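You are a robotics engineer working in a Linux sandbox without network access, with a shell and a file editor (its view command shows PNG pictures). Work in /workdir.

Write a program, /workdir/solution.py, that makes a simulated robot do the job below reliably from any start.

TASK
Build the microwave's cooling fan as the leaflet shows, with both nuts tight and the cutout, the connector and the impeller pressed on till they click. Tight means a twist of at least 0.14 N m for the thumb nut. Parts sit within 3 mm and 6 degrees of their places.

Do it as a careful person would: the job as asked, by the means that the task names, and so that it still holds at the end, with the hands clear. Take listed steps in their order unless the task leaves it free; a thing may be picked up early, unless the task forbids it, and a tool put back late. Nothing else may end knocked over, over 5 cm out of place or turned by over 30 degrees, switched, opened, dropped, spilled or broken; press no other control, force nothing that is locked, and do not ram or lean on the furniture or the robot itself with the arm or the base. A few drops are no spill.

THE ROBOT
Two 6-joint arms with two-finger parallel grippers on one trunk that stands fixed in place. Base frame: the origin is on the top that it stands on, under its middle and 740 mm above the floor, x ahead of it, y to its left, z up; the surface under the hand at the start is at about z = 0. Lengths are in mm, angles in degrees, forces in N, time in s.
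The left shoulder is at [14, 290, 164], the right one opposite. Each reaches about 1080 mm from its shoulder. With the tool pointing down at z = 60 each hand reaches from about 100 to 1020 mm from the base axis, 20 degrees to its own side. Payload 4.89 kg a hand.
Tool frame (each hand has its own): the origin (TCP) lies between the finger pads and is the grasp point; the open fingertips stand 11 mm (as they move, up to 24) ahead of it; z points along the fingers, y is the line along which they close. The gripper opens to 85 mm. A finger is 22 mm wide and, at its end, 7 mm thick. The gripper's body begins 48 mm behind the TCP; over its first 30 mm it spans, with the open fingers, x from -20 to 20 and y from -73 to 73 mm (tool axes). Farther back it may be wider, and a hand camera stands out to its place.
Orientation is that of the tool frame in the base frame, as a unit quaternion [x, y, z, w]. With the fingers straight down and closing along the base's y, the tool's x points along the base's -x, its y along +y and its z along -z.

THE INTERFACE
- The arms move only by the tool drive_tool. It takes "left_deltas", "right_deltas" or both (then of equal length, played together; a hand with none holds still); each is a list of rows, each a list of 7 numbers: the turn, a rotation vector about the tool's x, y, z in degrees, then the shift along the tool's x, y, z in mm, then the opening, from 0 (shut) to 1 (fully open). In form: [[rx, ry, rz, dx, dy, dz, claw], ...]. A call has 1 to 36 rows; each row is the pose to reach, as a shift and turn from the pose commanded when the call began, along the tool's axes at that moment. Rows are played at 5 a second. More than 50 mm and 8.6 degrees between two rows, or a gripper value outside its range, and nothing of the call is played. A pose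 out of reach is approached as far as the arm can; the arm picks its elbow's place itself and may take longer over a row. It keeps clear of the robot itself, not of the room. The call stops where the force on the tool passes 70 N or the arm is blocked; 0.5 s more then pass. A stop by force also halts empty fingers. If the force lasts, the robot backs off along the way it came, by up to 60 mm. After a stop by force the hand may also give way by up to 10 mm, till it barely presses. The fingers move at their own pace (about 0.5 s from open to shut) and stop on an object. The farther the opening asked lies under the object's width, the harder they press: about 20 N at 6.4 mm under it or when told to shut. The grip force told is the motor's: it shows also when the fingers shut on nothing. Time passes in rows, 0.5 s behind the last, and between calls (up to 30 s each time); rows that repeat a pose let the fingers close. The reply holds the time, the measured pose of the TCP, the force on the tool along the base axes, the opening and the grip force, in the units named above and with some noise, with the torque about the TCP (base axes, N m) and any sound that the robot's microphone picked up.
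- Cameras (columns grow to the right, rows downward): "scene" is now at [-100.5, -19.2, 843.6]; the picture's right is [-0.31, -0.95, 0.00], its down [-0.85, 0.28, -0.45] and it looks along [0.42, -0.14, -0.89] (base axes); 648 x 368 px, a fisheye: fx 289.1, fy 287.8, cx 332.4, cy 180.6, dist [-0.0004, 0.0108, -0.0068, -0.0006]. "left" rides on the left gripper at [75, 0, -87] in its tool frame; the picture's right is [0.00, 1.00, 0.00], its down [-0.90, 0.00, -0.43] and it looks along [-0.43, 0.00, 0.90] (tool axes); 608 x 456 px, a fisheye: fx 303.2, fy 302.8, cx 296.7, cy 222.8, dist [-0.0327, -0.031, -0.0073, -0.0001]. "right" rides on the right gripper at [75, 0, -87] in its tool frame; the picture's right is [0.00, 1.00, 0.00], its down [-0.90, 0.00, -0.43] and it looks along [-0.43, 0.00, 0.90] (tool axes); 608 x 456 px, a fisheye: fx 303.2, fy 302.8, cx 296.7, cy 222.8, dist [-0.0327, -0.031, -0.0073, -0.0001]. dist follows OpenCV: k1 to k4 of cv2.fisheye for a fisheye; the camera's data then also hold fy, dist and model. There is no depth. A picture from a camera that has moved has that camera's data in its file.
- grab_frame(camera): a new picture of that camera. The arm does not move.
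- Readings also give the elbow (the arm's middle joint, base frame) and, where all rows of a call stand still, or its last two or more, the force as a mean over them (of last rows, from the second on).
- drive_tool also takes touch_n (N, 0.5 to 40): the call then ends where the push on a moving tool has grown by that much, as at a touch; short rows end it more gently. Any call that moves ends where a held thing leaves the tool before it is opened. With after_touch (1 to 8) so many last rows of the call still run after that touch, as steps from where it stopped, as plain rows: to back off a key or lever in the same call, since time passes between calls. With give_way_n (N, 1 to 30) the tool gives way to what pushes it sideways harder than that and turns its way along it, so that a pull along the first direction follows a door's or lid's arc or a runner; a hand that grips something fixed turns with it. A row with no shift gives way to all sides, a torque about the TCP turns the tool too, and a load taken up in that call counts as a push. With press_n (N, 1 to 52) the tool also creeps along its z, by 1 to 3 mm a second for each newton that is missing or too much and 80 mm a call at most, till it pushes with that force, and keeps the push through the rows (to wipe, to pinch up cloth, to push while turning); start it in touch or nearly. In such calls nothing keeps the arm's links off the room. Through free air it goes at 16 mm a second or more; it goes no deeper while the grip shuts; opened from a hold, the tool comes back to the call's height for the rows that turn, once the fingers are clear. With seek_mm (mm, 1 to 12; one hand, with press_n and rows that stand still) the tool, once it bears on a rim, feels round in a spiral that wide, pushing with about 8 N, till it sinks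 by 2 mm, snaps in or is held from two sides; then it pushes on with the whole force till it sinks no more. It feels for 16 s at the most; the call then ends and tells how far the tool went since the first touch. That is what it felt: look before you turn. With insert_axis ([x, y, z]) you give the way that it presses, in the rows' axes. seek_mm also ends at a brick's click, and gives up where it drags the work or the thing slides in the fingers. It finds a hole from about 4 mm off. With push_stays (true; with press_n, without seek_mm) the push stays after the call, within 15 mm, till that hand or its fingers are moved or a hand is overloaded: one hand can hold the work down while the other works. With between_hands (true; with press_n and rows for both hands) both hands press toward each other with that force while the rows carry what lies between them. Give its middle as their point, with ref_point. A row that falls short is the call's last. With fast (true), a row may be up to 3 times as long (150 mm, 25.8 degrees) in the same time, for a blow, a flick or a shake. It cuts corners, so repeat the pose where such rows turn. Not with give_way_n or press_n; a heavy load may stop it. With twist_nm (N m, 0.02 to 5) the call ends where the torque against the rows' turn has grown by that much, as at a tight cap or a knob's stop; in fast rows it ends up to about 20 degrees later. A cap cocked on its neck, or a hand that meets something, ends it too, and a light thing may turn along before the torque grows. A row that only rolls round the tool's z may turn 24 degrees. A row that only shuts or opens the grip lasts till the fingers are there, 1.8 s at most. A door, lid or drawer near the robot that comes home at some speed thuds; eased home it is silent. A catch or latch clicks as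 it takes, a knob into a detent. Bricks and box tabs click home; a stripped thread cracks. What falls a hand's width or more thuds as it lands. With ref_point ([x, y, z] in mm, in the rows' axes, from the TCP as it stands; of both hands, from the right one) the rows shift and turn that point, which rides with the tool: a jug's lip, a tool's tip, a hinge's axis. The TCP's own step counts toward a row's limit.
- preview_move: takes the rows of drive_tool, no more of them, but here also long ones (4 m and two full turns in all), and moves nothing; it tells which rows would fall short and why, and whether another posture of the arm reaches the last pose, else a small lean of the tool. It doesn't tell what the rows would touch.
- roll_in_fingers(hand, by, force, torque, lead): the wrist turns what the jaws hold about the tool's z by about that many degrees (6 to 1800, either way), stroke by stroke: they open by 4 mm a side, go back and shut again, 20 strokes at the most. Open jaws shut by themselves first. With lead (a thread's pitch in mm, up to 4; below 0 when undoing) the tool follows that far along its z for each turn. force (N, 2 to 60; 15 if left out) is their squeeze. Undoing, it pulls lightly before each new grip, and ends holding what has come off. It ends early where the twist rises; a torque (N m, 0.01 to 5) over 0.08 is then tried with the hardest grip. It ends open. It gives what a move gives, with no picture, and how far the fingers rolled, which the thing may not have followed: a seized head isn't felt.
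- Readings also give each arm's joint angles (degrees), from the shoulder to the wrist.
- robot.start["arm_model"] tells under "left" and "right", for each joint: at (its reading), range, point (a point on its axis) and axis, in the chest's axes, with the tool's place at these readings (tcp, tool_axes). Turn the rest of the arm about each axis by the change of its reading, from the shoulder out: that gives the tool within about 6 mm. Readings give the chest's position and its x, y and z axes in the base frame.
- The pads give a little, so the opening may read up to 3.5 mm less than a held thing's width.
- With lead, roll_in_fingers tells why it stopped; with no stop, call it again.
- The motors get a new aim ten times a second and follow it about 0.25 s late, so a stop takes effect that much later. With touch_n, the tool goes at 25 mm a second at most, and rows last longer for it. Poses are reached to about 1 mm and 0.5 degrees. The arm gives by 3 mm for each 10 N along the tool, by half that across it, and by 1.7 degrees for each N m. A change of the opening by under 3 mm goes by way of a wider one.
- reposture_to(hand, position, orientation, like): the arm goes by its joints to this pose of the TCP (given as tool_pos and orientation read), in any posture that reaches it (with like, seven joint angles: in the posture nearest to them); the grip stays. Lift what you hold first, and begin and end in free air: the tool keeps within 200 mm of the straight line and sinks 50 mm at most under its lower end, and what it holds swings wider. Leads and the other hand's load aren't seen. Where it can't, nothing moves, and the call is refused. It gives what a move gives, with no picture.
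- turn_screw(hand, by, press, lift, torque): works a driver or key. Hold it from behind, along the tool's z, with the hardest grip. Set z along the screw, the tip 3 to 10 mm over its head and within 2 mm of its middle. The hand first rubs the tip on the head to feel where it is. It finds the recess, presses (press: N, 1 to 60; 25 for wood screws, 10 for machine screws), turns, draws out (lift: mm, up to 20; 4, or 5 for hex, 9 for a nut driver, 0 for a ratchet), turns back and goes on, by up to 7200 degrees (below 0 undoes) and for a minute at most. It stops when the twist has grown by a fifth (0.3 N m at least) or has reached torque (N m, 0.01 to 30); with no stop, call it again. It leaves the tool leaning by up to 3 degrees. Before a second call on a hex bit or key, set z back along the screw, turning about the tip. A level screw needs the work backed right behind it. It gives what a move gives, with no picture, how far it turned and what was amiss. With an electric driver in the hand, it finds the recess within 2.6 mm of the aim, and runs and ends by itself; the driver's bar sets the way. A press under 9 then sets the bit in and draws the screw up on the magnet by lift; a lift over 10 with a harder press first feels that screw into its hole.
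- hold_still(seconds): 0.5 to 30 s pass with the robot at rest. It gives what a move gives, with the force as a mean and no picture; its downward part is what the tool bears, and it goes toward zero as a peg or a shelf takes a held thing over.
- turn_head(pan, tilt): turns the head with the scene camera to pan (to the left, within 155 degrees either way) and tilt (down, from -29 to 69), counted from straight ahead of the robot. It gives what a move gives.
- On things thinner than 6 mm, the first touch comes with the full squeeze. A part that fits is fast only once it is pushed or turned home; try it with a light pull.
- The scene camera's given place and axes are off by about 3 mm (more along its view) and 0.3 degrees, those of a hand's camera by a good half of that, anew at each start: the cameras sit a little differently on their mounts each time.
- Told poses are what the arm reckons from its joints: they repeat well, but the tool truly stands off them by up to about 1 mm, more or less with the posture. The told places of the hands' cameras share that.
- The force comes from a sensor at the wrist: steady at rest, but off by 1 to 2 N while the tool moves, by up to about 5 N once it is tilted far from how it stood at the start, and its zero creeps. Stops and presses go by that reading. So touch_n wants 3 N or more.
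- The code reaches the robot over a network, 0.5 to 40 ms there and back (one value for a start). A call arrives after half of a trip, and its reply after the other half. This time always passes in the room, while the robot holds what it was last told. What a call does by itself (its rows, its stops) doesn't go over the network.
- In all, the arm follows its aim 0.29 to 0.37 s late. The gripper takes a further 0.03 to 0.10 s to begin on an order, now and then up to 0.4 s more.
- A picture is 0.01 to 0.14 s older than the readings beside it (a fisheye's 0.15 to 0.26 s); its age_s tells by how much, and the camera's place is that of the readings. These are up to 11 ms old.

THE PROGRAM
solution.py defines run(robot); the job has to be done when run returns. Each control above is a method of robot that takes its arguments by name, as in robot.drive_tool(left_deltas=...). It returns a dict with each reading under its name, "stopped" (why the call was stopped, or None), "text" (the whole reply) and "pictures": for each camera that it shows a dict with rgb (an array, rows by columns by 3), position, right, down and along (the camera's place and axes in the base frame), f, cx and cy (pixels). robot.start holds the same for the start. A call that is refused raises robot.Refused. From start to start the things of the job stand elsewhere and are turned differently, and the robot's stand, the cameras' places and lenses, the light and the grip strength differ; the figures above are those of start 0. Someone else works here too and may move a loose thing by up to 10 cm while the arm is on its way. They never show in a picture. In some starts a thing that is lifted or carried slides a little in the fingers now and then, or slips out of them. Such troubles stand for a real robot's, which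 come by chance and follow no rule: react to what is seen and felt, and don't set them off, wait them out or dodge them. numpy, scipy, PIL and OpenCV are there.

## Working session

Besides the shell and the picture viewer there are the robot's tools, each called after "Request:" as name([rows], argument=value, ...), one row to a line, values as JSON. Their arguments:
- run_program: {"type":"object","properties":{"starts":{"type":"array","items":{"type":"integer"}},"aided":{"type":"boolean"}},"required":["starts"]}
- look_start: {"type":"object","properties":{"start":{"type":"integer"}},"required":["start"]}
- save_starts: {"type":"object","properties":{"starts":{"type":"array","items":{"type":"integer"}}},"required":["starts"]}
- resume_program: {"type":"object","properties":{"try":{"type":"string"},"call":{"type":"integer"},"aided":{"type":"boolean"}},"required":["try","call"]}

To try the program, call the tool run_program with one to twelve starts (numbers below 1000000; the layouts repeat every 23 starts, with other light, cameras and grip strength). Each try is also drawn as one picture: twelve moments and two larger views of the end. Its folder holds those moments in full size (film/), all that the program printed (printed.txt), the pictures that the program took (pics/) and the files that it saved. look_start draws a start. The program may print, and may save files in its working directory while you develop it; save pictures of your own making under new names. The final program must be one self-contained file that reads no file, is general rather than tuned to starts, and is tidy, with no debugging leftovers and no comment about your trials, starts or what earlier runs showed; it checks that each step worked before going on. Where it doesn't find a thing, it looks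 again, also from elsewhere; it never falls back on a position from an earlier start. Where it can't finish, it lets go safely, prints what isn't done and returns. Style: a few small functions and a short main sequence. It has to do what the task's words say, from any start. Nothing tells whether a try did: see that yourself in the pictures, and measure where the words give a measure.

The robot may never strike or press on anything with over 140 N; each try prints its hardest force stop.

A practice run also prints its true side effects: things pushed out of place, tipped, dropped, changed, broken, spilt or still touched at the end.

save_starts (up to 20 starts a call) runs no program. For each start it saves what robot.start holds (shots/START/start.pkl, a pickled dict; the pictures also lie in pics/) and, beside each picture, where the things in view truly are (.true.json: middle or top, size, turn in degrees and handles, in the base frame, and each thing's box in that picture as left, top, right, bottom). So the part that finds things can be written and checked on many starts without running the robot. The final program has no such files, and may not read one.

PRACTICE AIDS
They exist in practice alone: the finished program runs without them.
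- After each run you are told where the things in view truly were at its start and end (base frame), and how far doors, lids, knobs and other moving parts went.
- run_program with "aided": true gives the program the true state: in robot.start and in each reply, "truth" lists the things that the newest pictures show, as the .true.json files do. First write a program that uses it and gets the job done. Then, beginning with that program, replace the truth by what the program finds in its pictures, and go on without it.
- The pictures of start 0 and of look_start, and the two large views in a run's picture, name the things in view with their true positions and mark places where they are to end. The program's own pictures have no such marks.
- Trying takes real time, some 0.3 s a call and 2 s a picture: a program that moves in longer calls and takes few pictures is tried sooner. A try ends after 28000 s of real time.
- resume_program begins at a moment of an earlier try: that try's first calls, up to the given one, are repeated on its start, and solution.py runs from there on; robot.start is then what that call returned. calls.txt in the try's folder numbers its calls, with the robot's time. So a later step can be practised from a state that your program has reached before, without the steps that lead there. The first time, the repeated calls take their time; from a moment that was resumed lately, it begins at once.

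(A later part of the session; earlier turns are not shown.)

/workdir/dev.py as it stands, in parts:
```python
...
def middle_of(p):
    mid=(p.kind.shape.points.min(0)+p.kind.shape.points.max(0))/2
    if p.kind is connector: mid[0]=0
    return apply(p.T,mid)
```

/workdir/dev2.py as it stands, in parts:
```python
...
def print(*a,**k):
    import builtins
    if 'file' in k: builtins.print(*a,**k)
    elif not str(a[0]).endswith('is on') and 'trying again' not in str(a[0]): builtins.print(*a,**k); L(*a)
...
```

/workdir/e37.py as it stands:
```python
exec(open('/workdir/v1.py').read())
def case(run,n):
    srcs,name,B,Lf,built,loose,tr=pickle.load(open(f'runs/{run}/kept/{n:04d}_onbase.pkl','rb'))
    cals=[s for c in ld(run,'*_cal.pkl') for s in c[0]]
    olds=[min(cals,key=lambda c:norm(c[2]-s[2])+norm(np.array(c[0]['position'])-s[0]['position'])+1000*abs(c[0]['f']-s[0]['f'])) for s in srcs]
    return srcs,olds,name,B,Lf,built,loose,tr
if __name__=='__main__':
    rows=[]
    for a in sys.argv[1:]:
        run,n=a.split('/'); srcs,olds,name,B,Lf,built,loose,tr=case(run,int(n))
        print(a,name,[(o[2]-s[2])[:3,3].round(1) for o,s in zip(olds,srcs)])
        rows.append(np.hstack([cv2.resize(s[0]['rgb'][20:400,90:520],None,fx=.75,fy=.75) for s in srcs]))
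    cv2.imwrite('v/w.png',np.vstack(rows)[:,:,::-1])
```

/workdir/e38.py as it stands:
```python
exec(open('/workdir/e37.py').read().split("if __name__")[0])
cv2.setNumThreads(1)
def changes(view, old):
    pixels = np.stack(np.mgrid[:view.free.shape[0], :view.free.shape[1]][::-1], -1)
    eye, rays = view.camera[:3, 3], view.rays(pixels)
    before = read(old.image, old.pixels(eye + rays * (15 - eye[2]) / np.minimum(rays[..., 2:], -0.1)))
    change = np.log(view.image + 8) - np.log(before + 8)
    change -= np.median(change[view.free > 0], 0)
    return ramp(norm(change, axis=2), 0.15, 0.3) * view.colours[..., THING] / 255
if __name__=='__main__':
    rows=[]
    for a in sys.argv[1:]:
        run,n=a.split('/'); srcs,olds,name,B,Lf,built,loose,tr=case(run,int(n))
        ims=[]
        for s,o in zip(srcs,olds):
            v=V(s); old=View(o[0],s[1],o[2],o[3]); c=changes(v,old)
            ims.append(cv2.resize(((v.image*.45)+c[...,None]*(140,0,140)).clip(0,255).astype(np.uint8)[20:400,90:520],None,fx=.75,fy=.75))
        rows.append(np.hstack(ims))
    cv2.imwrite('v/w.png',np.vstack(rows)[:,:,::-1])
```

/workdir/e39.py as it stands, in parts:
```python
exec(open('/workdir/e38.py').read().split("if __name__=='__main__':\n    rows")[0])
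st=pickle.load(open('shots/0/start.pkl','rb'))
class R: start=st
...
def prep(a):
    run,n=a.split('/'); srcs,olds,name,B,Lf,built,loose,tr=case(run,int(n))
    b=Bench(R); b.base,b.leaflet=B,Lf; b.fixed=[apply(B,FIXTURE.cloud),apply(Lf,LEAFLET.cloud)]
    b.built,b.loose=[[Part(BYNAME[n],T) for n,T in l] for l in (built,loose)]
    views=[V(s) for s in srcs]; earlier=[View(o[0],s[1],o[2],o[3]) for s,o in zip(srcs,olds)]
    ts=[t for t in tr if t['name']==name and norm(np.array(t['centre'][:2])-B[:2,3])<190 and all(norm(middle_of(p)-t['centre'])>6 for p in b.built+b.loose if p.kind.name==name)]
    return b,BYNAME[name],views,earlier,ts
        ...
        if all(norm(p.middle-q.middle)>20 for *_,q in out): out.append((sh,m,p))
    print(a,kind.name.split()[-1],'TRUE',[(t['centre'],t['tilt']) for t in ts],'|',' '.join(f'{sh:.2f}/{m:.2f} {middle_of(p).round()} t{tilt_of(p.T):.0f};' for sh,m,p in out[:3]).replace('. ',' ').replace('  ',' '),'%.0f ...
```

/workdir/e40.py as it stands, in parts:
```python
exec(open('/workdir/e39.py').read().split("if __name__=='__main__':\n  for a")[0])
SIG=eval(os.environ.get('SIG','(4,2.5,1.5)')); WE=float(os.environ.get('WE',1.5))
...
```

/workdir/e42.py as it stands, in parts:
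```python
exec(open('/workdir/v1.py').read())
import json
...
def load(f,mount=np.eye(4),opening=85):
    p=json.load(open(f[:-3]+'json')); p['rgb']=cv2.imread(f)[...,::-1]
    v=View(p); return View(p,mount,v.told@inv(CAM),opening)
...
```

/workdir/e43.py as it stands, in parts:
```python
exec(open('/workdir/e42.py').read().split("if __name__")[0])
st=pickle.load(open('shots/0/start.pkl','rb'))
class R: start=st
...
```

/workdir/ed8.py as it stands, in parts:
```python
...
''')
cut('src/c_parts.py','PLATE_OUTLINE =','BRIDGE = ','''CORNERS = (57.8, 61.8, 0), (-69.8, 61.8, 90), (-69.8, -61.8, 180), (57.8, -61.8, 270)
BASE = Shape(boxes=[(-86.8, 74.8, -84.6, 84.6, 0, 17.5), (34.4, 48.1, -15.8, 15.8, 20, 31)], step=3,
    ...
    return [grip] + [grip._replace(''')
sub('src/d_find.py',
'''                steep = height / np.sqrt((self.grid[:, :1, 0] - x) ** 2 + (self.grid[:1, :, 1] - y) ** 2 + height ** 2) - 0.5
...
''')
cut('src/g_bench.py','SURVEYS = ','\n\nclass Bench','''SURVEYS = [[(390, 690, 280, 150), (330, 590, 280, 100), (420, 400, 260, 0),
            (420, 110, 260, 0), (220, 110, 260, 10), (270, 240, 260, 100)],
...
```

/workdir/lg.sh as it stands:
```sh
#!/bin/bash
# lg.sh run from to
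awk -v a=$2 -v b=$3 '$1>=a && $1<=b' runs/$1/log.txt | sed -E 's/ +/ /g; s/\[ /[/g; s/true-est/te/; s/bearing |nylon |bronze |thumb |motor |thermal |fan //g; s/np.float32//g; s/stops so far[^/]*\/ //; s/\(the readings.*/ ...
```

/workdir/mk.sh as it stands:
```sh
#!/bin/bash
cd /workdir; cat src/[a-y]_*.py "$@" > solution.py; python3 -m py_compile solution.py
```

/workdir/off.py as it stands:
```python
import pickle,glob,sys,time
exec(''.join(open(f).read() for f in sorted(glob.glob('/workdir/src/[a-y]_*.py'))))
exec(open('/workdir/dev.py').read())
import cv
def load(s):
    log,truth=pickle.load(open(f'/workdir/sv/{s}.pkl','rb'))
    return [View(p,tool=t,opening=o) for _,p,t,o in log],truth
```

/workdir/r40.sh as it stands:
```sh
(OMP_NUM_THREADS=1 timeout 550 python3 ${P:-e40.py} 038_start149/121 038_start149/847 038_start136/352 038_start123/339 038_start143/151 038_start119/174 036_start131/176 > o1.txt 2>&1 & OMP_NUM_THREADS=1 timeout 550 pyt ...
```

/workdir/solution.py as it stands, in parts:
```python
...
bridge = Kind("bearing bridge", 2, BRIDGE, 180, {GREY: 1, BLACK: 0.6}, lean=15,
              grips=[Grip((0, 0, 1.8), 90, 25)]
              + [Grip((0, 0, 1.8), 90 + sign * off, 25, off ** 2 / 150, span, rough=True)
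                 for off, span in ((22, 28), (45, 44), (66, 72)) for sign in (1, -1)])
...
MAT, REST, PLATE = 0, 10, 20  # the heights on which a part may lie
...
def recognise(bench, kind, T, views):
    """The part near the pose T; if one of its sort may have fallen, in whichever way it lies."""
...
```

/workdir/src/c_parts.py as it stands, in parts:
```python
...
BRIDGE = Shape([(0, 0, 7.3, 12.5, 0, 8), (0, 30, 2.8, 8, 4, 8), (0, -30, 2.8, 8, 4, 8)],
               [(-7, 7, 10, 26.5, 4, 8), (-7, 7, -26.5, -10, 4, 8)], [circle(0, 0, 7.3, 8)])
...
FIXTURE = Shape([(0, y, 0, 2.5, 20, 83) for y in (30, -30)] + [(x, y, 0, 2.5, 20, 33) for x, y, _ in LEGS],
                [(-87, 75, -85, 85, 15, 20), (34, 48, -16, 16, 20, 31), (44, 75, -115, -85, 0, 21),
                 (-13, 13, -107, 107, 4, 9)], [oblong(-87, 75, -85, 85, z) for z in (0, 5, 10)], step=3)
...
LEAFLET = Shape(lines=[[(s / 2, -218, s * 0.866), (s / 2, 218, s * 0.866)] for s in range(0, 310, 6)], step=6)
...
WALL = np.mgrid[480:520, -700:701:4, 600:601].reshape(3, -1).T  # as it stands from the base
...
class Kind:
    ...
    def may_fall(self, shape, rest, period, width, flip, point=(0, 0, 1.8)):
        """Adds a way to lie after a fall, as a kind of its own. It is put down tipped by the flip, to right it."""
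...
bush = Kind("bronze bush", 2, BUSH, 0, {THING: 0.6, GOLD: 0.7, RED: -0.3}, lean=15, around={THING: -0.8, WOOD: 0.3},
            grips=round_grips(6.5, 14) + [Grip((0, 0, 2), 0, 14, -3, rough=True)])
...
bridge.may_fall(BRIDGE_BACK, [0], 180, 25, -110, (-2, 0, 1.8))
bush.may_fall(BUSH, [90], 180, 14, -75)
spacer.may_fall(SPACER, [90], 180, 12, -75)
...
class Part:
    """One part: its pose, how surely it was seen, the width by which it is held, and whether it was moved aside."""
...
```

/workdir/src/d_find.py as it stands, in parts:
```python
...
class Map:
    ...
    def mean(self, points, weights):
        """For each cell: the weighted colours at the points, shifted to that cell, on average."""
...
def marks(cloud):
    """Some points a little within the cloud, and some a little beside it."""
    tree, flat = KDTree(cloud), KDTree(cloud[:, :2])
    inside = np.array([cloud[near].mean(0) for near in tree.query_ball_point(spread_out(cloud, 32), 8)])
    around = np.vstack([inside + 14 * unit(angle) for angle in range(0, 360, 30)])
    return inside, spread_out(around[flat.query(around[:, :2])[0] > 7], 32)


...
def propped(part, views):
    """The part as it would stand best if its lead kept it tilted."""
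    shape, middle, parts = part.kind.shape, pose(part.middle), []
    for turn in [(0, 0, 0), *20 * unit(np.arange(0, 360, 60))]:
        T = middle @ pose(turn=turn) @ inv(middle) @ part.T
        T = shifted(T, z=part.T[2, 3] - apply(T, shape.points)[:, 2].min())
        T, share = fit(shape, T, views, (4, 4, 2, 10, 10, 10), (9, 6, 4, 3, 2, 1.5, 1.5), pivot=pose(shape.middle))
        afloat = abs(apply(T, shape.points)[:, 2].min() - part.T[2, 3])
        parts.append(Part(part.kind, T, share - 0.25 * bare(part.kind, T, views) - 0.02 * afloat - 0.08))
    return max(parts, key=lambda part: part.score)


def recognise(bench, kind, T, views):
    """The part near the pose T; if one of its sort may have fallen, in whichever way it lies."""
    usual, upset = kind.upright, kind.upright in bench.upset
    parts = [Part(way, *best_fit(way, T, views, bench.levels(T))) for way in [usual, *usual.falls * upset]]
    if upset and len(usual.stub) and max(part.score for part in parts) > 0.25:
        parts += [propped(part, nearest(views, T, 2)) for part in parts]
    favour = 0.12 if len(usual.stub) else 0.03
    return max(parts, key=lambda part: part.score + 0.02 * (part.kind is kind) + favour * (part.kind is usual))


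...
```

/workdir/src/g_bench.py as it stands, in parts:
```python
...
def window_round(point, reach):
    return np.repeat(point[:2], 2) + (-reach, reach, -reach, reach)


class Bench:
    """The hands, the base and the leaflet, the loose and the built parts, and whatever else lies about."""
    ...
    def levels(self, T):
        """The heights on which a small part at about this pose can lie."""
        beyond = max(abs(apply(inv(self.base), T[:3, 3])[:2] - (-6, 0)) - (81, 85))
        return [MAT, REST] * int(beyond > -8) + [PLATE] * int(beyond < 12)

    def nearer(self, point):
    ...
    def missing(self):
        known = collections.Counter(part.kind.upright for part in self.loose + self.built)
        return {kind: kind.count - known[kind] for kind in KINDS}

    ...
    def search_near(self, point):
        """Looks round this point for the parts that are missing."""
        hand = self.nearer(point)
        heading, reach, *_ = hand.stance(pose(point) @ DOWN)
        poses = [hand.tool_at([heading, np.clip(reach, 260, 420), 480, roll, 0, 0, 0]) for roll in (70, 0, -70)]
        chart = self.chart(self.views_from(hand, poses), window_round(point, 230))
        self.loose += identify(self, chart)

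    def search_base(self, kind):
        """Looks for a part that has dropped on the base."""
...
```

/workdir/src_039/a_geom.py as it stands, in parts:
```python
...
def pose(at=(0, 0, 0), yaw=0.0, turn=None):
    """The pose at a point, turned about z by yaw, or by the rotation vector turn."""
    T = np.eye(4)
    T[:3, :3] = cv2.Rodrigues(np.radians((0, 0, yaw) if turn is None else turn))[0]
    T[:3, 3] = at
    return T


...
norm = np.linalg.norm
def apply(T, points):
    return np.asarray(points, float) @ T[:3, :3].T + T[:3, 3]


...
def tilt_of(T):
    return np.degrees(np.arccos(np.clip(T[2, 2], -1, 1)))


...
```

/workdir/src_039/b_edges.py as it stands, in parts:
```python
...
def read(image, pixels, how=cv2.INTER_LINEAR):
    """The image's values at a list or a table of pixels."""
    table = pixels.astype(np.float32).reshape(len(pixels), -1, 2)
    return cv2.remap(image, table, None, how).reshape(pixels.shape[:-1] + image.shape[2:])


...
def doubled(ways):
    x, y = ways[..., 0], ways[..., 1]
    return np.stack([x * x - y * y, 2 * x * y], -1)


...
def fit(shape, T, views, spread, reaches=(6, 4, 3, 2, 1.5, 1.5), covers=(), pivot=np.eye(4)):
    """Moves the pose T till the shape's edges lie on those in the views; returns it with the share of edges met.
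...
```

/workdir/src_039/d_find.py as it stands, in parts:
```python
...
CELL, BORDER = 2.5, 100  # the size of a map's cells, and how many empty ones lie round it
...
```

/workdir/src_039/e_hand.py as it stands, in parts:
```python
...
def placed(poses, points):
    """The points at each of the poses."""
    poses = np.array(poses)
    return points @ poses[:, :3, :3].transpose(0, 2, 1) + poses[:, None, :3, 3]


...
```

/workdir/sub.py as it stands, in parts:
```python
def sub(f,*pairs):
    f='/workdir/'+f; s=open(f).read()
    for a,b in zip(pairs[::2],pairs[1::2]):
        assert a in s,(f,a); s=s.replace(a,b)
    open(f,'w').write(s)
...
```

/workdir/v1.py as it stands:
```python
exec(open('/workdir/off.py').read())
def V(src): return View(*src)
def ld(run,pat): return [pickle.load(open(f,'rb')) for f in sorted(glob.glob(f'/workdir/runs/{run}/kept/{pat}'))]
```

```bash
cd /workdir && cat > e46.py <<'E'
exec(open('/workdir/e39.py').read().split("if __name__=='__main__':\n  for a")[0])
E_=lambda k,d:eval(os.environ.get(k,str(d)))
def outlines(shape, poses, eye):
    """Some edge points of the shape at many poses, and their tangents."""
    step = len(shape.points) // 60 + 1
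    rims = np.reshape([(x, y, z, side * r) for x, y, _, r, z0, z1 in shape.tubes for side in (1, -1)
                       for z in np.arange(z0 + 0.5, z1, step * shape.step / 2)], (-1, 4))
    centres = placed(poses, rims[:, :3])
    axes = np.broadcast_to(poses[:, None, :3, 2], centres.shape)
    aside = np.cross(axes, centres - eye)
    return (np.hstack([placed(poses, shape.points[::step]), centres + aside * rims[:, 3:] / norm(aside, axis=2, keepdims=True)]),
            np.hstack([shape.tangents[::step] @ poses[:, :3, :3].transpose(0, 2, 1), axes]))
def tumbled(kind, chart, earlier, solid):
    shape, chance = kind.shape, np.random.default_rng(E_('SEED',0))
    grid = np.stack([chart.grid + (0, 0, z) for z in np.arange(0, 130, CELL)], 2)
    changed = seen = 0; grains=[]
    for view, mask, old in zip(chart.views, chart.masks, earlier):
        pixels = view.pixels(grid); ch=(changes(view, old) * mask).astype(np.float32)
        changed, seen = changed + read(ch, pixels), seen + read(mask, pixels)
        grains.append((view.grain*cv2.dilate(ch,np.ones((5,5)))[...,None]).astype(np.float32))
    volume = np.pad(changed / np.maximum(seen, 2), 1)
    def cells(points): return tuple(np.moveaxis((np.rint((points - grid[0, 0, 0]) / CELL) + 1).astype(int).clip(0, np.array(volume.shape) - 1), -1, 0))
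    volume[cells(solid)] = volume[..., 0] = -1
    inside = marks(shape.cloud)[0]
    def merit(poses,G=()):
        m=volume[cells(placed(poses,inside))].mean(1)
        for view,g in zip(chart.views,G):
            P,D=outlines(shape,poses,view.camera[:3,3]); px=view.pixels(P); al=view.pixels(P+.1*D)-px; al/=norm(al,axis=2,keepdims=True)+1e-9
            m=m-E_('WE',1.5)*(read(g,px)*doubled(al)).sum(2).mean(1)
        return m
    def P4(turns,places):
        T=np.tile(np.eye(4),(len(places),1,1)); T[:,:3,:3]=turns.as_matrix(); T[:,:3,3]=places-turns.apply(shape.middle); return T
    odds = volume[1:-1, 1:-1, 1:-1].clip(0).ravel() ** 4; out=[]; pts=grid.reshape(-1,3)
    N = 20000
    turns = Rotation.random(N, chance)
    places = chance.choice(pts, N, p=odds / odds.sum()) - turns.apply(chance.choice(inside, N)-shape.middle)
    merits=merit(P4(turns, places))
    for sig,cnt,per,its in E_('SCH',((4,2000,250,12),(2.5,400,50,35),(1.5,120,15,35),(1.5,36,6,0))):
        order=merits.argsort()[::-1]; seenc=collections.Counter(); keep=[]
        for k in order:
            c=tuple(places[k,:2]//30); seenc[c]+=1
            if seenc[c]<=per: keep.append(k)
        keep=keep[:cnt]; turns, places = turns[keep], places[keep]
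        G=[cv2.GaussianBlur(g,(0,0),sig) for g in grains]; merits = merit(P4(turns, places),G)
        for _ in range(its):
            sc=chance.uniform(.1,1,(len(places),1))*sig/4
            t, p = Rotation.from_rotvec(chance.normal(0, 0.3*sc, places.shape)) * turns, places + chance.normal(0, 3*sc, places.shape)
            m = merit(P4(t, p),G); b = m > merits
            turns[b], places[b], merits[b] = t[b], p[b], m[b]
    return list(zip(merits,P4(turns,places)))
if __name__=='__main__':
  for a in sys.argv[1:]:
    b,kind,views,earlier,ts=prep(a); t0=time.time()
    chart=b.chart(views,window_round(b.base[:3,3],170))
    g=np.mgrid[-84:73:2,-82:83:2,0:17:2].reshape(3,-1).T
    G=tumbled(kind,chart,earlier,apply(b.base,g)); t1=time.time()
    covers=[(p.kind.shape,p.T) for p in b.built+b.loose if p.kind.large]
    res=[]
    for m,T in G:
        T2,sh=fit(kind.shape,T,views,(4,4,4,12,12,12),(6,4,3,2,1.5,1.5),covers,pivot=pose(kind.shape.middle)); res.append((sh,m,Part(kind,T2)))
    res.sort(key=lambda r:-r[0]); out=[]
    for sh,m,p in res:
        if all(norm(p.middle-q.middle)>20 for *_,q in out): out.append((sh,m,p))
    print(a,kind.name.split()[-1],'TRUE',[(t['centre'],t['tilt']) for t in ts],'|',' '.join(f'{sh:.2f}/{m:.2f} {middle_of(p).round()} t{tilt_of(p.T):.0f};' for sh,m,p in out[:3]).replace('. ',' ').replace('  ',' '),'%.0f+%.0fs'%(t1-t0,time.time()-t1),flush=True)
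E
P=e46.py bash r40.sh; python3 e38.py 038_start149/121 038_start123/339 030_start28/309 035_start109/298 | head
```

```text
038_149/121 bridge TRUE [([230, -27, 27], 134)] | 0.44/1.88 [401 15 14.] t122; 0.40/1.86 [ 362 -127  27.] t101; 0.39/2.23 [ 363 -101  27.] t101; 4+6s
038_149/847 impeller TRUE [([392, -228, 37], 39)] | 0.63/2.31 [ 392 -226  36.] t39; 0.29/1.22 [ 396 -240  16.] t43; 0.28/1.26 [ 382 -199  34.] t68; 4+4s
038_136/352 bridge TRUE [([304, 58, 30], 90)] | 0.55/1.91 [304 57 31.] t89; 0.44/1.40 [366 -0 28.] t87; 0.40/1.45 [312 28 49.] t95; 3+6s
038_123/339 rotor TRUE [([347, 23, 21], 68)] | 0.31/1.39 [344  5 26.] t141; 0.30/0.83 [362 -42 29.] t104; 0.27/1.33 [344 -6 43.] t144; 6+4s
038_143/151 spacer TRUE [([196, -72, 6], 90)] | 0.42/0.65 [ 328 -183  22.] t40; 0.36/0.58 [ 290 -148  57.] t90; 0.33/0.58 [310 -93 26.] t75; 4+2s
038_119/174 bush TRUE [] | 0.56/17 [431 27  9.] t123; 0.36/1.30 [366 -94 21.] t109; 0.27/1.13 [361 -49 25.] t137; 4+2s
036_131/176 spacer TRUE [([252, -113, 26], 0)] | 0.80/2.72 [ 251 -113  26.] t2; 0.43/0.88 [ 224 -122  21.] t141; 0.39/0.86 [302 -94 24.] t88; 4+2s
035_107/601 nut TRUE [([290, -142, 27], 49)] | 0.53/1.74 [ 362 -248  20.] t87; 0.51/1.72 [ 362 -191  20.] t86; 0.49/1.71 [ 362 -228  24.] t85; 4+3s
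035_109/298 bridge TRUE [([263, -105, 32], 64)] | 0.54/1.36 [339 33 73.] t133; 0.50/1.93 [ 265 -106  52.] t80; 0.49/1.99 [ 258 -125  41.] t81; 4+6s
035_114/315 bush TRUE [([308, -109, 65], 136)] | 0.32/1.31 [354 -79 22.] t123; 0.31/1.18 [ 364 -131  30.] t7; 0.28/1.38 [362 -45 21.] t145; 4+2s
030_28/103 bridge TRUE [([323, -112, 34], 16)] | 0.72/31 [ 324 -112  34.] t16; 0.55/1.48 [380 11 17.] t57; 0.42/1.71 [ 342 -112  51.] t85; 3+6s
030_28/309 spacer TRUE [([276, -62, 26], 0)] | 0.50/2.25 [363 29  8.] t128; 0.49/1.68 [396 28 10.] t82; 0.42/1.90 [231 -63 29.] t147; 4+2s
030_35/232 rotor TRUE [([295, -220, 60], 0)] | 0.26/13 [371 -64 22.] t112; 0.24/16 [ 362 -206  32.] t109; 0.22/14 [ 363 -228  32.] t109; 6+3s
030_68/370 nut TRUE [([295, -90, 88], 0)] | 0.46/1.42 [ 362 -150  16.] t90; 0.42/1.46 [363 -92 21.] t89; 0.41/1.31 [ 363 -118  21.] t89; 4+3s
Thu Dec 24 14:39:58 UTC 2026
```

View /workdir/v/w.png

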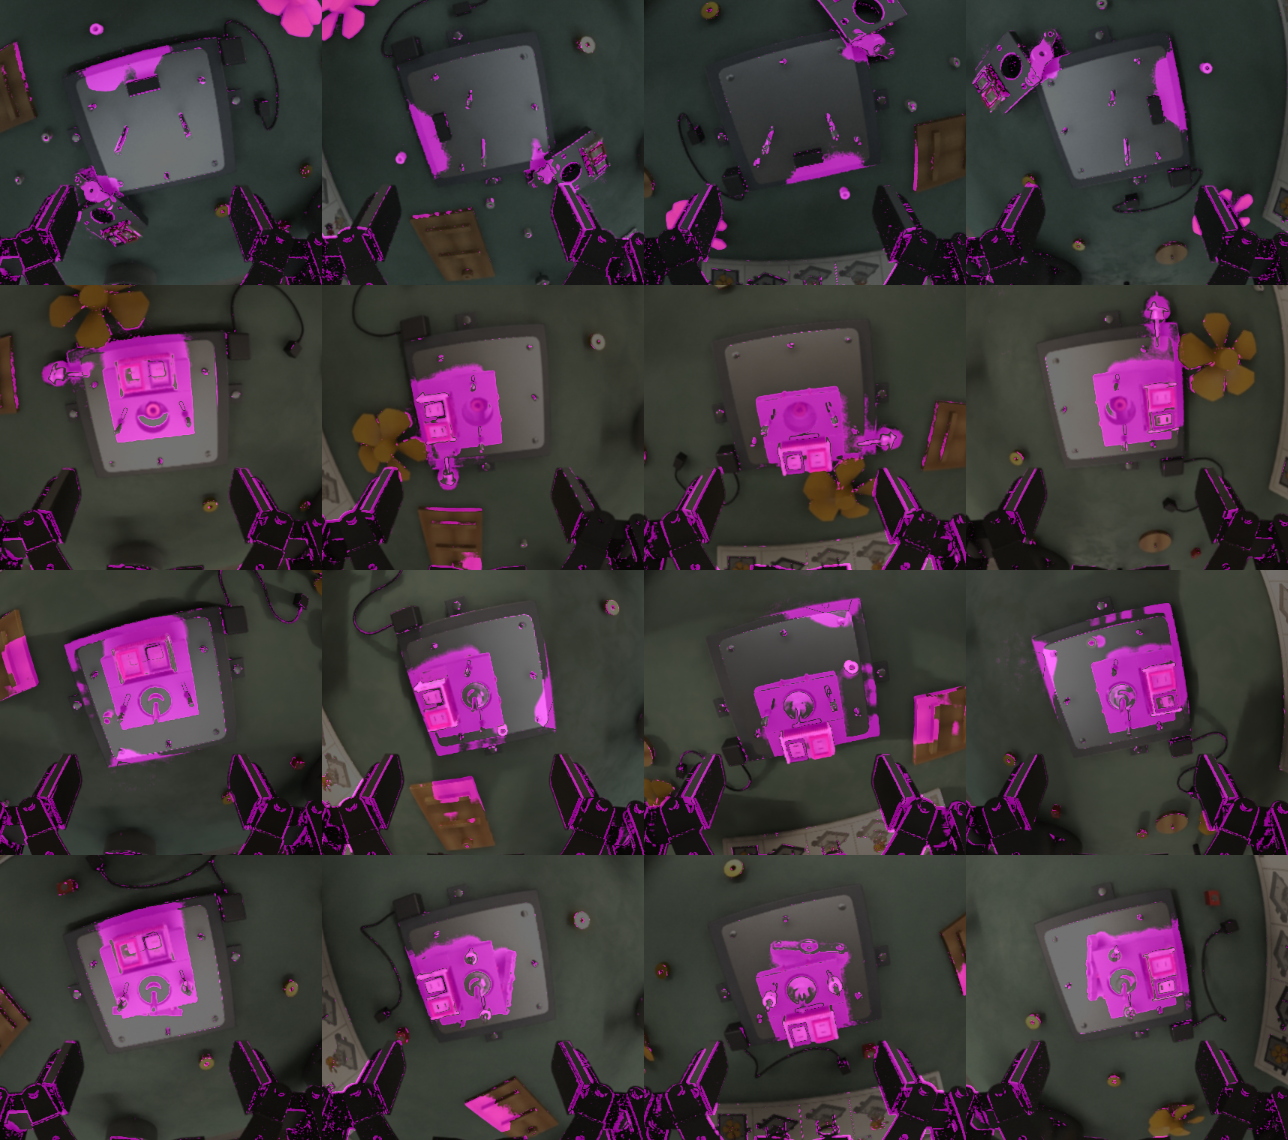

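```bash
cd /workdir && grep -l "_near.pkl\|'\*_near\|onbase" e*.py | tr '\n' ' '; ls runs/038_start149/kept | grep "near\|onbase" | tr '\n' ' '; ls runs/038_start136/kept | grep "near\|onbase" | tr '\n' ' '; ls runs/030_start28/kept | grep "near\|onbase" | tr '\n' ' '; cat > e47.py <<'E'
exec(open('/workdir/v1.py').read())
cv2.setNumThreads(1)
st=pickle.load(open('shots/0/start.pkl','rb'))
class R: start=st
def kn(k): return k.name.split()[-1]+('' if k is k.upright else '#%d'%k.upright.falls.index(k))
for a in sys.argv[1:]:
    run,n,what=a.split('/'); srcs,x,B,Lf,built,loose,tr=pickle.load(open(f'runs/{run}/kept/{int(n):04d}_{what}.pkl','rb'))
    b=Bench(R); b.base,b.leaflet=B,Lf; b.fixed=[apply(B,FIXTURE.cloud),apply(Lf,LEAFLET.cloud)]
    b.built,b.loose=[[Part(BYNAME[n],T) for n,T in l] for l in (built,loose)]; k0=len(b.loose)
    views=[V(s) for s in srcs]; b.views_from=lambda h,p:views; b.round_base=lambda h:views
    miss=[k for k,n in b.missing().items() if n>0]; b.upset=set(miss); t0=time.time()
    b.search_near(x) if what=='near' else b.search_base(BYNAME[x])
    ts=[(t['centre'],t['tilt']) for t in tr if t['name'] in [k.name for k in miss] and all(norm(middle_of(p)-t['centre'])>6 for p in b.built+b.loose[:k0] if p.kind.name==t['name'])]
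    print(a,[k.name.split()[-1] for k in miss],'TRUE',ts,'|',[(kn(p.kind),middle_of(p).round().tolist(),round(tilt_of(p.T)),round(float(p.score),2)) for p in b.loose[k0:]],'%.0fs'%(time.time()-t0),flush=True)
E
```

```text
e37.py 0109_near.pkl 0121_onbase.pkl 0315_near.pkl 0358_near.pkl 0418_near.pkl 0441_near.pkl 0502_near.pkl 0546_near.pkl 0564_near.pkl 0835_near.pkl 0847_onbase.pkl 0161_near.pkl 0338_near.pkl 0352_onbase.pkl 0402_onbase.pkl 0430_near.pkl 0481_onbase.pkl 0509_near.pkl 0559_onbase.pkl 0587_near.pkl 0638_onbase.pkl 0666_near.pkl 0716_onbase.pkl 0744_near.pkl 0795_onbase.pkl 0091_near.pkl 0103_onbase.pkl 0297_near.pkl 0309_onbase.pkl 0647_near.pkl 0743_near.pkl 
```

```bash
cd /workdir && cp -r src src_040a && cat > r47.sh <<'E'
(OMP_NUM_THREADS=1 timeout 550 python3 e47.py 038_start149/109/near 038_start149/121/onbase 038_start149/835/near 038_start136/338/near 038_start136/352/onbase 038_start123/339/onbase > o1.txt 2>&1 & OMP_NUM_THREADS=1 timeout 550 python3 e47.py 030_start28/91/near 030_start28/103/onbase 035_start109/298/onbase 038_start136/402/onbase 038_start136/481/onbase 038_start149/315/near > o2.txt 2>&1; wait); cut -c1-260 o1.txt o2.txt | sed 's/\.0//g; s/_start/_/' | head -40; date
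E
bash r47.sh
python3 - <<'E'
from sub import *
sub('src/d_find.py',
'''    if upset and len(usual.stub) and max(part.score for part in parts) > 0.25:
''','''    best = max(part.score for part in parts)
    if upset and (len(usual.stub) and best > 0.25 or usual in (bridge, impeller) and 0.2 < best < 0.55):
''',
'''if its lead kept it tilted''','''if its lead or an edge kept it tilted''')
sub('src/c_parts.py','''bush.may_fall(''','''bridge.may_fall(BRIDGE, [90], 360, 76, -90, (2, 0, 8))
bush.may_fall(''')
E
bash r47.sh
```

```text
038_149/109/near ['bridge'] TRUE [([230, -27, 27], 134)] | [] 78s
038_149/121/onbase ['bridge'] TRUE [([230, -27, 27], 134)] | [] 42s
038_149/835/near ['impeller'] TRUE [([392, -228, 37], 39)] | [] 18s
038_136/338/near ['bridge'] TRUE [([304, 58, 30], 90)] | [] 35s
038_136/352/onbase ['bridge'] TRUE [([304, 58, 30], 90)] | [] 33s
038_123/339/onbase [] TRUE [] | [] 9s
030_28/91/near ['bridge'] TRUE [([323, -112, 34], 16)] | [] 0s
030_28/103/onbase ['bridge'] TRUE [([323, -112, 34], 16)] | [('bridge', [325, -112, 24], 0, 14)] 33s
035_109/298/onbase ['bridge'] TRUE [([263, -105, 32], 64)] | [] 31s
038_136/402/onbase ['bridge'] TRUE [([304, 58, 30], 90)] | [] 36s
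038_136/481/onbase ['bridge'] TRUE [([304, 58, 30], 90)] | [] 36s
038_149/315/near ['bridge', 'spacer'] TRUE [([239, -12, 15], 163), ([223, 73, 6], 0)] | [('bridge', [240, -14, 4], 0, 1.19), ('spacer', [222, 72, 6], 0, 1.53)] 37s
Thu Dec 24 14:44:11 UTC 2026
Still running in the background as job /tmp/bash_jobs.1000/1a9b374b98e5 (pid 2888).
```

```bash
cd /workdir; cut -c1-260 o1.txt o2.txt | sed 's/\.0//g; s/_start/_/' | head -20; cat /tmp/bash_jobs.1000/1a9b374b98e5/stderr | head
```

```text
038_149/109/near ['bridge'] TRUE [([230, -27, 27], 134)] | [] 173s
038_149/121/onbase ['bridge'] TRUE [([230, -27, 27], 134)] | [] 96s
038_149/835/near ['impeller'] TRUE [([392, -228, 37], 39)] | [('impeller', [391, -227, 36], 38, 1.17)] 23s
030_28/91/near ['bridge'] TRUE [([323, -112, 34], 16)] | [] 0s
030_28/103/onbase ['bridge'] TRUE [([323, -112, 34], 16)] | [('bridge', [324, -112, 34], 16, 1.15)] 73s
035_109/298/onbase ['bridge'] TRUE [([263, -105, 32], 64)] | [('bridge#1', [269, -107, 33], 10, 1.15)] 69s
038_136/402/onbase ['bridge'] TRUE [([304, 58, 30], 90)] | [('bridge#1', [304, 57, 32], 0, 1.24)] 82s
038_136/481/onbase ['bridge'] TRUE [([304, 58, 30], 90)] | [('bridge#1', [304, 56, 32], 5, 1.24)] 84s
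```

```bash
cd /workdir && kill -- -$(cat /tmp/bash_jobs.1000/1a9b374b98e5/pid) 2>/dev/null; bash lg.sh 038_start136 300 353 170 | head -20; ls runs/038_start136/st_* | tr '\n' ' '; sed -n '322,332p' runs/038_start136/calls.txt; cat dev5.py; cat dev.py | head -40
```

```text
 305 504 shut 24.8 [209.6 466.9 27. ] y52 t45.1
 310 512 lower [-0.4 -0. -0.2]
 312 514 setdown bridge [280. 160. 0.] y-0 t0.0
 313 514 plan 0s bridge 5.7 left w 25 38 [280. 160. 25.6] y-90 t0.0 | [295.4 -20. 93.6] y-90 t0.0
 320 523 seen bridge [281.6 160.9 0. ] y-11 t0.0 d [1.6 0.9 0. ] sh 0.65 0.71 te [-0.6 0.1 -0. ] tilt 0 dyaw 0
 323 528 shut 24.8 [281.2 160.8 24.9] y-101 t0.0
 325 531 INJECT 0.46 4 8 [299.9 13.8 114.6] y178 t0.3
 328 535 TROUBLE a bridge has slipped from the fingers
 338 549 near [300. 14. 130.] [] TRUTH [([295.0, -20.0, 24.0], 0), ([304.0, 58.0, 30.0], 90)]
 352 607 onbase 33s bridge [] TRUTH [([295.0, -20.0, 24.0], 0), ([304.0, 58.0, 30.0], 90)]
runs/038_start136/st_112.pkl runs/038_start136/st_135.pkl runs/038_start136/st_186.pkl runs/038_start136/st_219.pkl runs/038_start136/st_242.pkl runs/038_start136/st_264.pkl runs/038_start136/st_289.pkl runs/038_start136/st_64.pkl runs/038_start136/st_88.pkl 322 527.2 s drive_tool
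323 528.4 s drive_tool
324 529.4 s drive_tool
325 531.2 s drive_tool
326 532.1 s drive_tool
327 533.3 s drive_tool
328 534.7 s drive_tool
329 535.5 s drive_tool
330 540.3 s drive_tool
331 541.4 s hold_still
332 541.4 s grab_frame
MORE=1; SPAN=260
import pickle, os, time
np.set_printoptions(precision=2,suppress=True,linewidth=170)
def extra(rep): return ' / '.join(l for l in rep['text'].split('\n') if not l.startswith(('time','left_','right_','chest','head','left joints','right joints')))
def ps(T): return f"{T[:3,3]} yaw {yaw_of(T):.1f} lean {turn_of(pose(yaw=-yaw_of(T))@T@(DOWN if T[2,2]<0 else np.eye(4)))[:2]}"
_k=[0]
def show(tag,shape,T,views,S=300,covers=()):
    ims=[]
    for v in views:
        eye=apply(inv(T),v.camera[:3,3]); P,_=shape.edges(eye); uv=v.pixels(apply(T,P[~shape.hides(P,eye)]))
        lo=uv.min(0); hi=uv.max(0); sz=(hi-lo).max()*1.2+24; lo=(lo+hi)/2-sz/2; k=S/sz
        M=np.array([[k,0,-lo[0]*k],[0,k,-lo[1]*k]])
        im=cv2.warpAffine(v.image.clip(0,255).astype(np.uint8),M,(S,S),flags=cv2.INTER_CUBIC)
        for p,ok in zip(uv,v.sees(uv)): cv2.circle(im,tuple(((p-lo)*k*8).astype(int).tolist()),5,(0,255,255) if ok else (255,0,255),-1,shift=3)
        im=im[::-1,::-1].copy(); cv2.putText(im,tag,(3,14),0,.45,(255,255,0)); ims.append(im)
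    os.makedirs('fits',exist_ok=True); _k[0]+=1
    cv2.imwrite(f'fits/{_k[0]:03d}_{tag.split()[0]}.png',np.hstack(ims)[:,:,::-1])
BYNAME={k.name:k for k in KINDS}
def from_truth(t):
    k=BYNAME[t['name']]; c=np.array(t['centre']); yaw=t['yaw']+90
    T=pose(c,yaw)
    if k is stator: T=T@pose(turn=(0,-t['tilt'],0))
    mid=(k.shape.points.min(0)+k.shape.points.max(0))/2
    if k is connector: mid[0]=0
    return Part(k,T@pose(-mid))
def middle_of(p):
    mid=(p.kind.shape.points.min(0)+p.kind.shape.points.max(0))/2
    if p.kind is connector: mid[0]=0
    return apply(p.T,mid)
```

```bash
cd /workdir && python3 - <<'E'
import pickle,numpy as np
exec(open('/workdir/off.py').read())
k,hs,base,leaf,cov,fixed,clut,loose,built=pickle.load(open('runs/038_start136/st_289.pkl','rb'))
loose=[l for l in loose if l[0]!='bearing bridge']; fixed=fixed[:2]+[WALL+base[:3,3]]
pickle.dump((k,hs,base,leaf,cov,fixed,clut,loose,built),open('runs/038_start136/st_328.pkl','wb')); print(k,[l[0] for l in loose])
E
cat > dev6.py <<'E'

MORE=1; SPAN=620
_asm6=assemble
def assemble(bench,step):
    bench.upset.add(step.kind)
    if step.kind is bridge: bench.search_base(bridge)
    return _asm6(bench,step)
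E
printf '038_start136 328\n039_start163 547\n' > resume.txt; ./mk.sh dev.py dev2.py dev6.py; awk 'length>120{print FILENAME": "FNR}' src/*.py
```

```text
8 ['impeller', 'fan shroud', 'thermal cutout', 'thumb nut', 'bronze bush', 'thumb nut', 'motor connector']
```

Request:
resume_program(try="039_start163", call=547, aided=true)

```text
start 163: the program ran to its end; ended at 1135 s after 82 calls; force stops 0; side effects: none; picture: runs/040_start163/film.png
truly, at the start (base frame, mm): stator middle [295.0, 414.0, 17.0], turned -34.0 degrees; rotor middle [356.0, 330.0, 38.0], turned 106.0 degrees; bearing bridge middle [115.0, 38.0, 4.0], turned 69.0 degrees; bronze bush middle [497.0, 459.0, 6.0], turned -67.0 degrees; bearing bridge middle [88.0, 302.0, 4.0], turned 165.0 degrees; bronze bush middle [269.0, 257.0, 6.0], turned -141.0 degrees; nylon spacer middle [465.0, 138.0, 6.0], turned 112.0 degrees; nylon spacer middle [156.0, -42.0, 6.0], turned 55.0 degrees; nylon spacer middle [235.0, 293.0, 6.0], turned 148.0 degrees; nylon spacer middle [297.0, 309.0, 6.0], turned -131.0 degrees; fan shroud middle [245.0, -224.0, 51.0], turned -114.0 degrees; thumb nut middle [254.0, -103.0, 8.0], turned -89.0 degrees; thumb nut middle [114.0, 145.0, 8.0], turned -114.0 degrees; thermal cutout middle [410.0, -174.0, 9.0], turned 120.0 degrees; motor connector middle [373.0, -124.0, 9.0], turned 106.0 degrees; impeller middle [423.0, 70.0, 20.0], turned 31.0 degrees
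truly, at the end (base frame, mm): stator middle [312.0, 80.0, 50.0], turned -90.0 degrees; bearing bridge middle [295.0, 80.0, 72.0], turned -90.0 degrees; fan shroud middle [289.0, 79.0, 72.0], turned -90.0 degrees; thumb nut middle [295.0, 50.0, 83.0], turned -126.0 degrees; thumb nut middle [295.0, 110.0, 83.0], turned -179.0 degrees; thermal cutout middle [336.0, 92.0, 73.0], turned 89.0 degrees; impeller middle [297.0, 80.0, 106.0], turned 0.0 degrees
```

Request:
resume_program(try="038_start136", call=328, aided=true)

```text
start 136: the program ran to its end; ended at 1158 s after 198 calls; force stops 0; side effects: none; picture: runs/041_start136/film.png
truly, at the start (base frame, mm): stator middle [348.0, 286.0, 30.0], turned 27.0 degrees; rotor middle [261.0, 343.0, 38.0], turned 117.0 degrees; bearing bridge middle [410.0, -51.0, 4.0], turned 140.0 degrees; bearing bridge middle [201.0, 457.0, 4.0], turned 97.0 degrees; bronze bush middle [275.0, 412.0, 6.0], turned 153.0 degrees; nylon spacer middle [408.0, 41.0, 6.0], turned -125.0 degrees; nylon spacer middle [121.0, 171.0, 6.0], turned 13.0 degrees; nylon spacer middle [139.0, 95.0, 6.0], turned -82.0 degrees; nylon spacer middle [223.0, 114.0, 6.0], turned 150.0 degrees; fan shroud middle [363.0, -441.0, 52.0], turned -9.0 degrees; thumb nut middle [208.0, 165.0, 8.0], turned -53.0 degrees; thumb nut middle [89.0, -113.0, 8.0], turned 108.0 degrees; thermal cutout middle [240.0, -236.0, 9.0], turned -60.0 degrees; motor connector middle [384.0, -171.0, 9.0], turned -48.0 degrees; impeller middle [396.0, -268.0, 20.0], turned 6.0 degrees; leaflet middle [562.0, 22.0, 133.0], turned -90.0 degrees
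truly, at the end (base frame, mm): stator middle [313.0, -20.0, 50.0], turned -89.0 degrees; rotor middle [295.0, -21.0, 60.0], turned -177.0 degrees; bearing bridge middle [295.0, -20.0, 24.0], turned 90.0 degrees; bearing bridge middle [304.0, 58.0, 30.0], turned 94.0 degrees; nylon spacer middle [295.0, 10.0, 62.0], turned -109.0 degrees; nylon spacer middle [295.0, 10.0, 34.0], turned -99.0 degrees; fan shroud middle [363.0, -441.0, 52.0], turned -9.0 degrees; thumb nut middle [208.0, 165.0, 8.0], turned -53.0 degrees; thumb nut middle [89.0, -113.0, 8.0], turned 108.0 degrees; motor connector middle [384.0, -171.0, 9.0], turned -48.0 degrees; impeller middle [396.0, -268.0, 20.0], turned 6.0 degrees; leaflet middle [562.0, 22.0, 133.0], turned -90.0 degrees; motor rest middle [343.0, 275.0, 13.0], turned -62.0 degrees; motor lead middle [428.0, -130.0, 5.0]; peg stand middle [348.0, -282.0, 11.0], turned -82.0 degrees
too long
```

```bash
cd /workdir; bash lg.sh 040_start163 0 9999 170 | head -30; echo; bash lg.sh 041_start136 0 9999 190 | head -36
```

```text
 547 994 ===== the shroud
 587 1053 stock 7s shroud(688,-338,104,t180|1.45) MISSING []
 587 1053 plan 0s none
 587 1053 plan 0s none
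 587 1053 plan 0s none
 588 1053 plan 0s shroud 26.5 right w 13 26 [618. -370.9 69.9] y25 t52.1 | [466.7 -373.4 126.9] y-79 t50.0
 595 1071 seen shroud [688.7 -338.8 104.4] y85 t0.2 d [0.3 -0.7 0.7] sh 0.59 0.61 te [4. -10.1 -0.4] tilt 180 dyaw -0
 598 1080 shut 13.3 [618.5 -371.4 70.8] y25 t51.8
 603 1089 lower [-1.3 0. 0.1]
 605 1091 setdown shroud [470. -389.9 43.9] y101 t78.0
 606 1091 plan 0s shroud 24.2 right w 2.5 15.5 [387.7 -284.8 68.9] y101 t63.0 | [242.8 51.5 141.8] y120 t15.0
 613 1102 seen shroud [474.9 -399.2 38.6] y99 t74.5 d [4.9 -9.3 -5.2] sh 0.79 0.78 te [-7.2 1.2 -9.1] tilt 74 dyaw -35
 616 1109 shut 3.6 [396.5 -292.4 70.9] y99 t59.5
 621 1116 sight d [7.7 -6. -4.5] [1.3 8.6 -5.3] sh 0.52 base [0.2 -0.4] te [-9.8 -7. 0.1] tilt 7 dyaw -1
 624 1126 lower [-0.7 -1.5 -0.3]
 628 1129 confirm True 0.65 [-0.1 -0. ] te [-10.1 -6.6 -0. ] tilt 0 dyaw 0
 629 1135 END

 342 562 onbase 80s bridge [('bridge#1', '[303.9 59.3 19.5] y-176 t7.0', 1.2, 'te [-0. 0.2 -1.9] tilt 90 dyaw 0')] TRUTH [([295.0, -20.0, 24.0], 0), ([304.0, 58.0, 30.0], 90)]
 342 562 ===== the upper bridge
 342 562 plan 1s none
 344 598 plan 1s bridge#1 17.1 left w 8.0 21.0 [304.1 56.1 45.5] y-86 t7.0 | [400. 120. 26.1] y49 t0.0
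 351 609 seen bridge#1 [312.7 58.9 0.1] y-176 t7.0 d [8.7 -0.4 -19.5] sh 0.38 0.59 te [-8.8 0.6 17.6] tilt 90 dyaw 0
 351 609 plan 1s none
 351 609 plan 1s none
 351 609 TROUBLE a bridge cannot be reached
 361 632 near [313. 57. 12.] [] TRUTH [([295.0, -20.0, 24.0], 0), ([304.0, 58.0, 30.0], 90)]
 374 675 onbase 74s bridge [('bridge#1', '[304.1 59.1 19.4] y-176 t5.6', 1.24, 'te [-0.2 0.2 -1.8] tilt 90 dyaw 0')] TRUTH [([295.0, -20.0, 24.0], 0), ([304.0, 58.0, 30.0], 90)]
 374 675 plan 1s none
 376 710 plan 1s bridge#1 16.8 left w 8.0 21.0 [304.3 56.5 45.4] y-86 t5.6 | [400. 120. 26.1] y49 t0.0
 383 722 seen bridge#1 [312.8 57.2 0. ] y-176 t5.6 d [8.6 -1.8 -19.4] sh 0.35 0.63 te [-8.8 2. 17.6] tilt 90 dyaw 0
 383 722 plan 1s none
 383 722 plan 1s none
 383 722 TROUBLE a bridge cannot be reached
 393 745 near [313. 56. 12.] [] TRUTH [([295.0, -20.0, 24.0], 0), ([304.0, 58.0, 30.0], 90)]
 406 771 onbase 75s bridge [('bridge#1', '[304.5 55.4 20.3] y-175 t3.1', 1.24, 'te [-0.7 3.3 -2.7] tilt 90 dyaw -1')] TRUTH [([295.0, -20.0, 24.0], 0), ([304.0, 58.0, 30.0], 90)]
 406 771 plan 1s none
 408 806 plan 1s bridge#1 18.3 left w 8.0 21.0 [304.8 54. 46.4] y-85 t3.1 | [400. 120. 26.1] y49 t0.0
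 415 818 seen bridge#1 [304.5 58.5 18.8] y4 t5.3 d [-0.1 3.1 -1.4] sh 0.43 0.75 te [-0.3 0.6 -1.2] tilt 90 dyaw -180
 416 818 plan 1s bridge#1 16.1 left w 8.0 21.0 [304.2 56.1 44.9] y-86 t5.3 | [400. 120. 26.1] y-131 t0.0
 422 830 seen bridge#1 [304.4 54.1 0. ] y-176 t5.3 d [-0.1 -4.4 -18.8] sh 0.24 0.71 te [-0.5 2.8 17.6] tilt 90 dyaw -0
 422 830 plan 1s none
 422 830 plan 1s none
 422 830 TROUBLE a bridge cannot be reached
 432 853 near [305. 55. 12.] [] TRUTH [([295.0, -20.0, 24.0], 0), ([304.0, 58.0, 30.0], 90)]
 445 880 onbase 78s bridge [('bridge#1', '[303.9 59.8 19.7] y-176 t5.1', 1.21, 'te [-0. -0.7 -2.2] tilt 90 dyaw -0')] TRUTH [([295.0, -20.0, 24.0], 0), ([304.0, 58.0, 30.0], 90)]
 445 880 plan 1s none
 447 915 plan 1s bridge#1 16.7 left w 8.0 21.0 [304.2 57.5 45.8] y-86 t5.1 | [400. 120. 26.1] y49 t0.0
 454 926 seen bridge#1 [313. 52.4 -0. ] y-176 t5.1 d [9. -7.4 -19.8] sh 0.33 0.66 te [-9.1 6.7 17.6] tilt 90 dyaw 0
 454 926 plan 1s none
 454 926 plan 1s none
 454 926 TROUBLE a bridge cannot be reached
 492 994 stock 178s impeller(394,-269,1,t11|1.56) shroud(364,-435,0,t0|1.51) cutout(240,-238,0,t0|1.57) nut(208,164,-0,t0|1.55) nut(89,-115,0,t0|1.53) bush(275,412,0,t0|1.51) connector(384,-
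 502 1042 near [313. 51. 12.] [] TRUTH [([295.0, -20.0, 24.0], 0), ([304.0, 58.0, 30.0], 90)]
```

```bash
cd /workdir && python3 - <<'E'
from sub import *
sub('src/g_bench.py',
'''        return [MAT, REST] * int(beyond > -8) + [PLATE] * int(beyond < 12)
''','''        doubt = 8 if T[2, 3] < (REST + PLATE) / 2 else 0
        return [MAT, REST] * int(beyond > -doubt) + [PLATE] * int(beyond < 12)
''')
E
cat > e48.py <<'E'
exec(open('/workdir/v1.py').read())
st=pickle.load(open('shots/0/start.pkl','rb'))
class R: start=st
k,hs,base,leaf,cov,fixed,clut,loose,built=pickle.load(open('runs/038_start136/st_328.pkl','rb'))
b=Bench(R); b.base=base; b.upset={bridge}
for srcs,name,T0,tr in ld('041_start136','*_seen.pkl')[:2]:
    p=recognise(b,bridge.falls[1],T0,[V(s) for s in srcs]); print(T0[:3,3].round(),p.kind is bridge.falls[1],p.T[:3,3].round(),round(tilt_of(p.T)),p.score)
E
timeout 100 python3 e48.py | head; ./mk.sh && awk 'length>120{print FILENAME": "FNR}' solution.py; grep -c "pickle\|truth\|open(" solution.py; cp solution.py sol_042.py; diff sol_039.py solution.py | head -90
```

```text
[304.  59.  20.] True [296.  60.  20.] 2 0.4382441830515263
[304.  59.  19.] True [297.  53.  20.] 6 0.44891858
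0
366c366
< # What the hands keep clear of: the base with its studs and pegs, the leaflet, the arms' feet and the head's post.
---
> # What the hands keep clear of: the base with its fittings, the leaflet, the wall, the arms' feet and the head's post.
373a374
> WALL = np.mgrid[480:520, -700:701:4, 600:601].reshape(3, -1).T  # as it stands from the base
468,469c469,471
<                      for angle in (0, 15, -15, 30, -30) for yaw in (90, -90)],
<               rests=[(0, 0, 0), (78, 0, 0), (78, 60, 0)])
---
>                      for angle in (0, 15, -15, 30, -30) for yaw in (90, -90)]
>               + [Grip((-53, 0, 40), 0, 13, leans=[-120, -128, -136], roll=roll, rough=True) for roll in (0, 180)],
>               rests=[(0, 0, 0), (180, 0, 0), (78, 60, 0), (78, 0, 0)])
472a475
> bridge.may_fall(BRIDGE, [90], 360, 76, -90, (2, 0, 8))
510c513
< TABLE = (-20, 700, -860, 720)  # from and to in x, and in y
---
> TABLE = (-20, 780, -860, 720)  # from and to in x, and in y
644c647
<     """The part as it would stand best if its lead kept it tilted."""
---
>     """The part as it would stand best if its lead or an edge kept it tilted."""
659c662,663
<     if upset and len(usual.stub) and max(part.score for part in parts) > 0.25:
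---
>     best = max(part.score for part in parts)
>     if upset and (len(usual.stub) and best > 0.25 or usual in (bridge, impeller) and 0.2 < best < 0.55):
1084a1089
>         self.searches = collections.Counter()  # how often the whole table has been searched for each kind
1095c1100,1101
<         return [MAT, REST] * int(beyond > -8) + [PLATE] * int(beyond < 12)
---
>         doubt = 8 if T[2, 3] < (REST + PLATE) / 2 else 0
>         return [MAT, REST] * int(beyond > -doubt) + [PLATE] * int(beyond < 12)
1138c1144
<             self.fixed = [apply(self.base, FIXTURE.cloud), apply(self.leaflet, LEAFLET.cloud)]
---
>             self.fixed = [apply(self.base, FIXTURE.cloud), apply(self.leaflet, LEAFLET.cloud), WALL + self.base[:3, 3]]
1146,1147c1152,1153
<         """A map of these views, without the things that are known to stand there."""
<         chart = Map(views, window)
---
>         """A map of these views, without the things that are known to stand there. After a fall it reaches farther."""
>         chart, half = Map(views, window), 375 if self.upset else 310
1149c1155
<         on_mat = (abs(chart.grid - (310, self.base[1, 3], 0)) < (310, 630, 1)).all(-1)
---
>         on_mat = (abs(chart.grid - (half, self.base[1, 3], 0)) < (half, 630, 1)).all(-1)
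1219c1225,1226
<         return [[pose(spot, yaw) @ kind.put for yaw in yaws], [facing @ kind.rests[-1]]]
---
>         lain = [[facing @ pose(yaw=turn) @ kind.rests[-1] for turn in turns] for turns in ([0], [90, -90, 60, -60])]
>         return [[pose(spot, yaw) @ kind.put for yaw in yaws], *lain]
1331c1338
<         bench.loose.append(Part(load.kind, seat, moved=True))
---
>         bench.loose.append(Part(load.kind, seat, moved=tilt_of(seat) < 45))
1367c1374
< def search(bench, kind, round_):
---
> def search(bench, kind):
1368a1376
>     bench.searches[kind] += 1
1375c1383
<         lid = lids[round_ % len(lids)]
---
>         lid = lids[bench.searches[kind] % len(lids)]
1537c1545
<         return search(bench, step.kind, round_)
---
>         return search(bench, step.kind)
1598a1607,1608
>             if bench.searches[step.kind] > 5 and not bench.parts(step.kind):
>                 break
```

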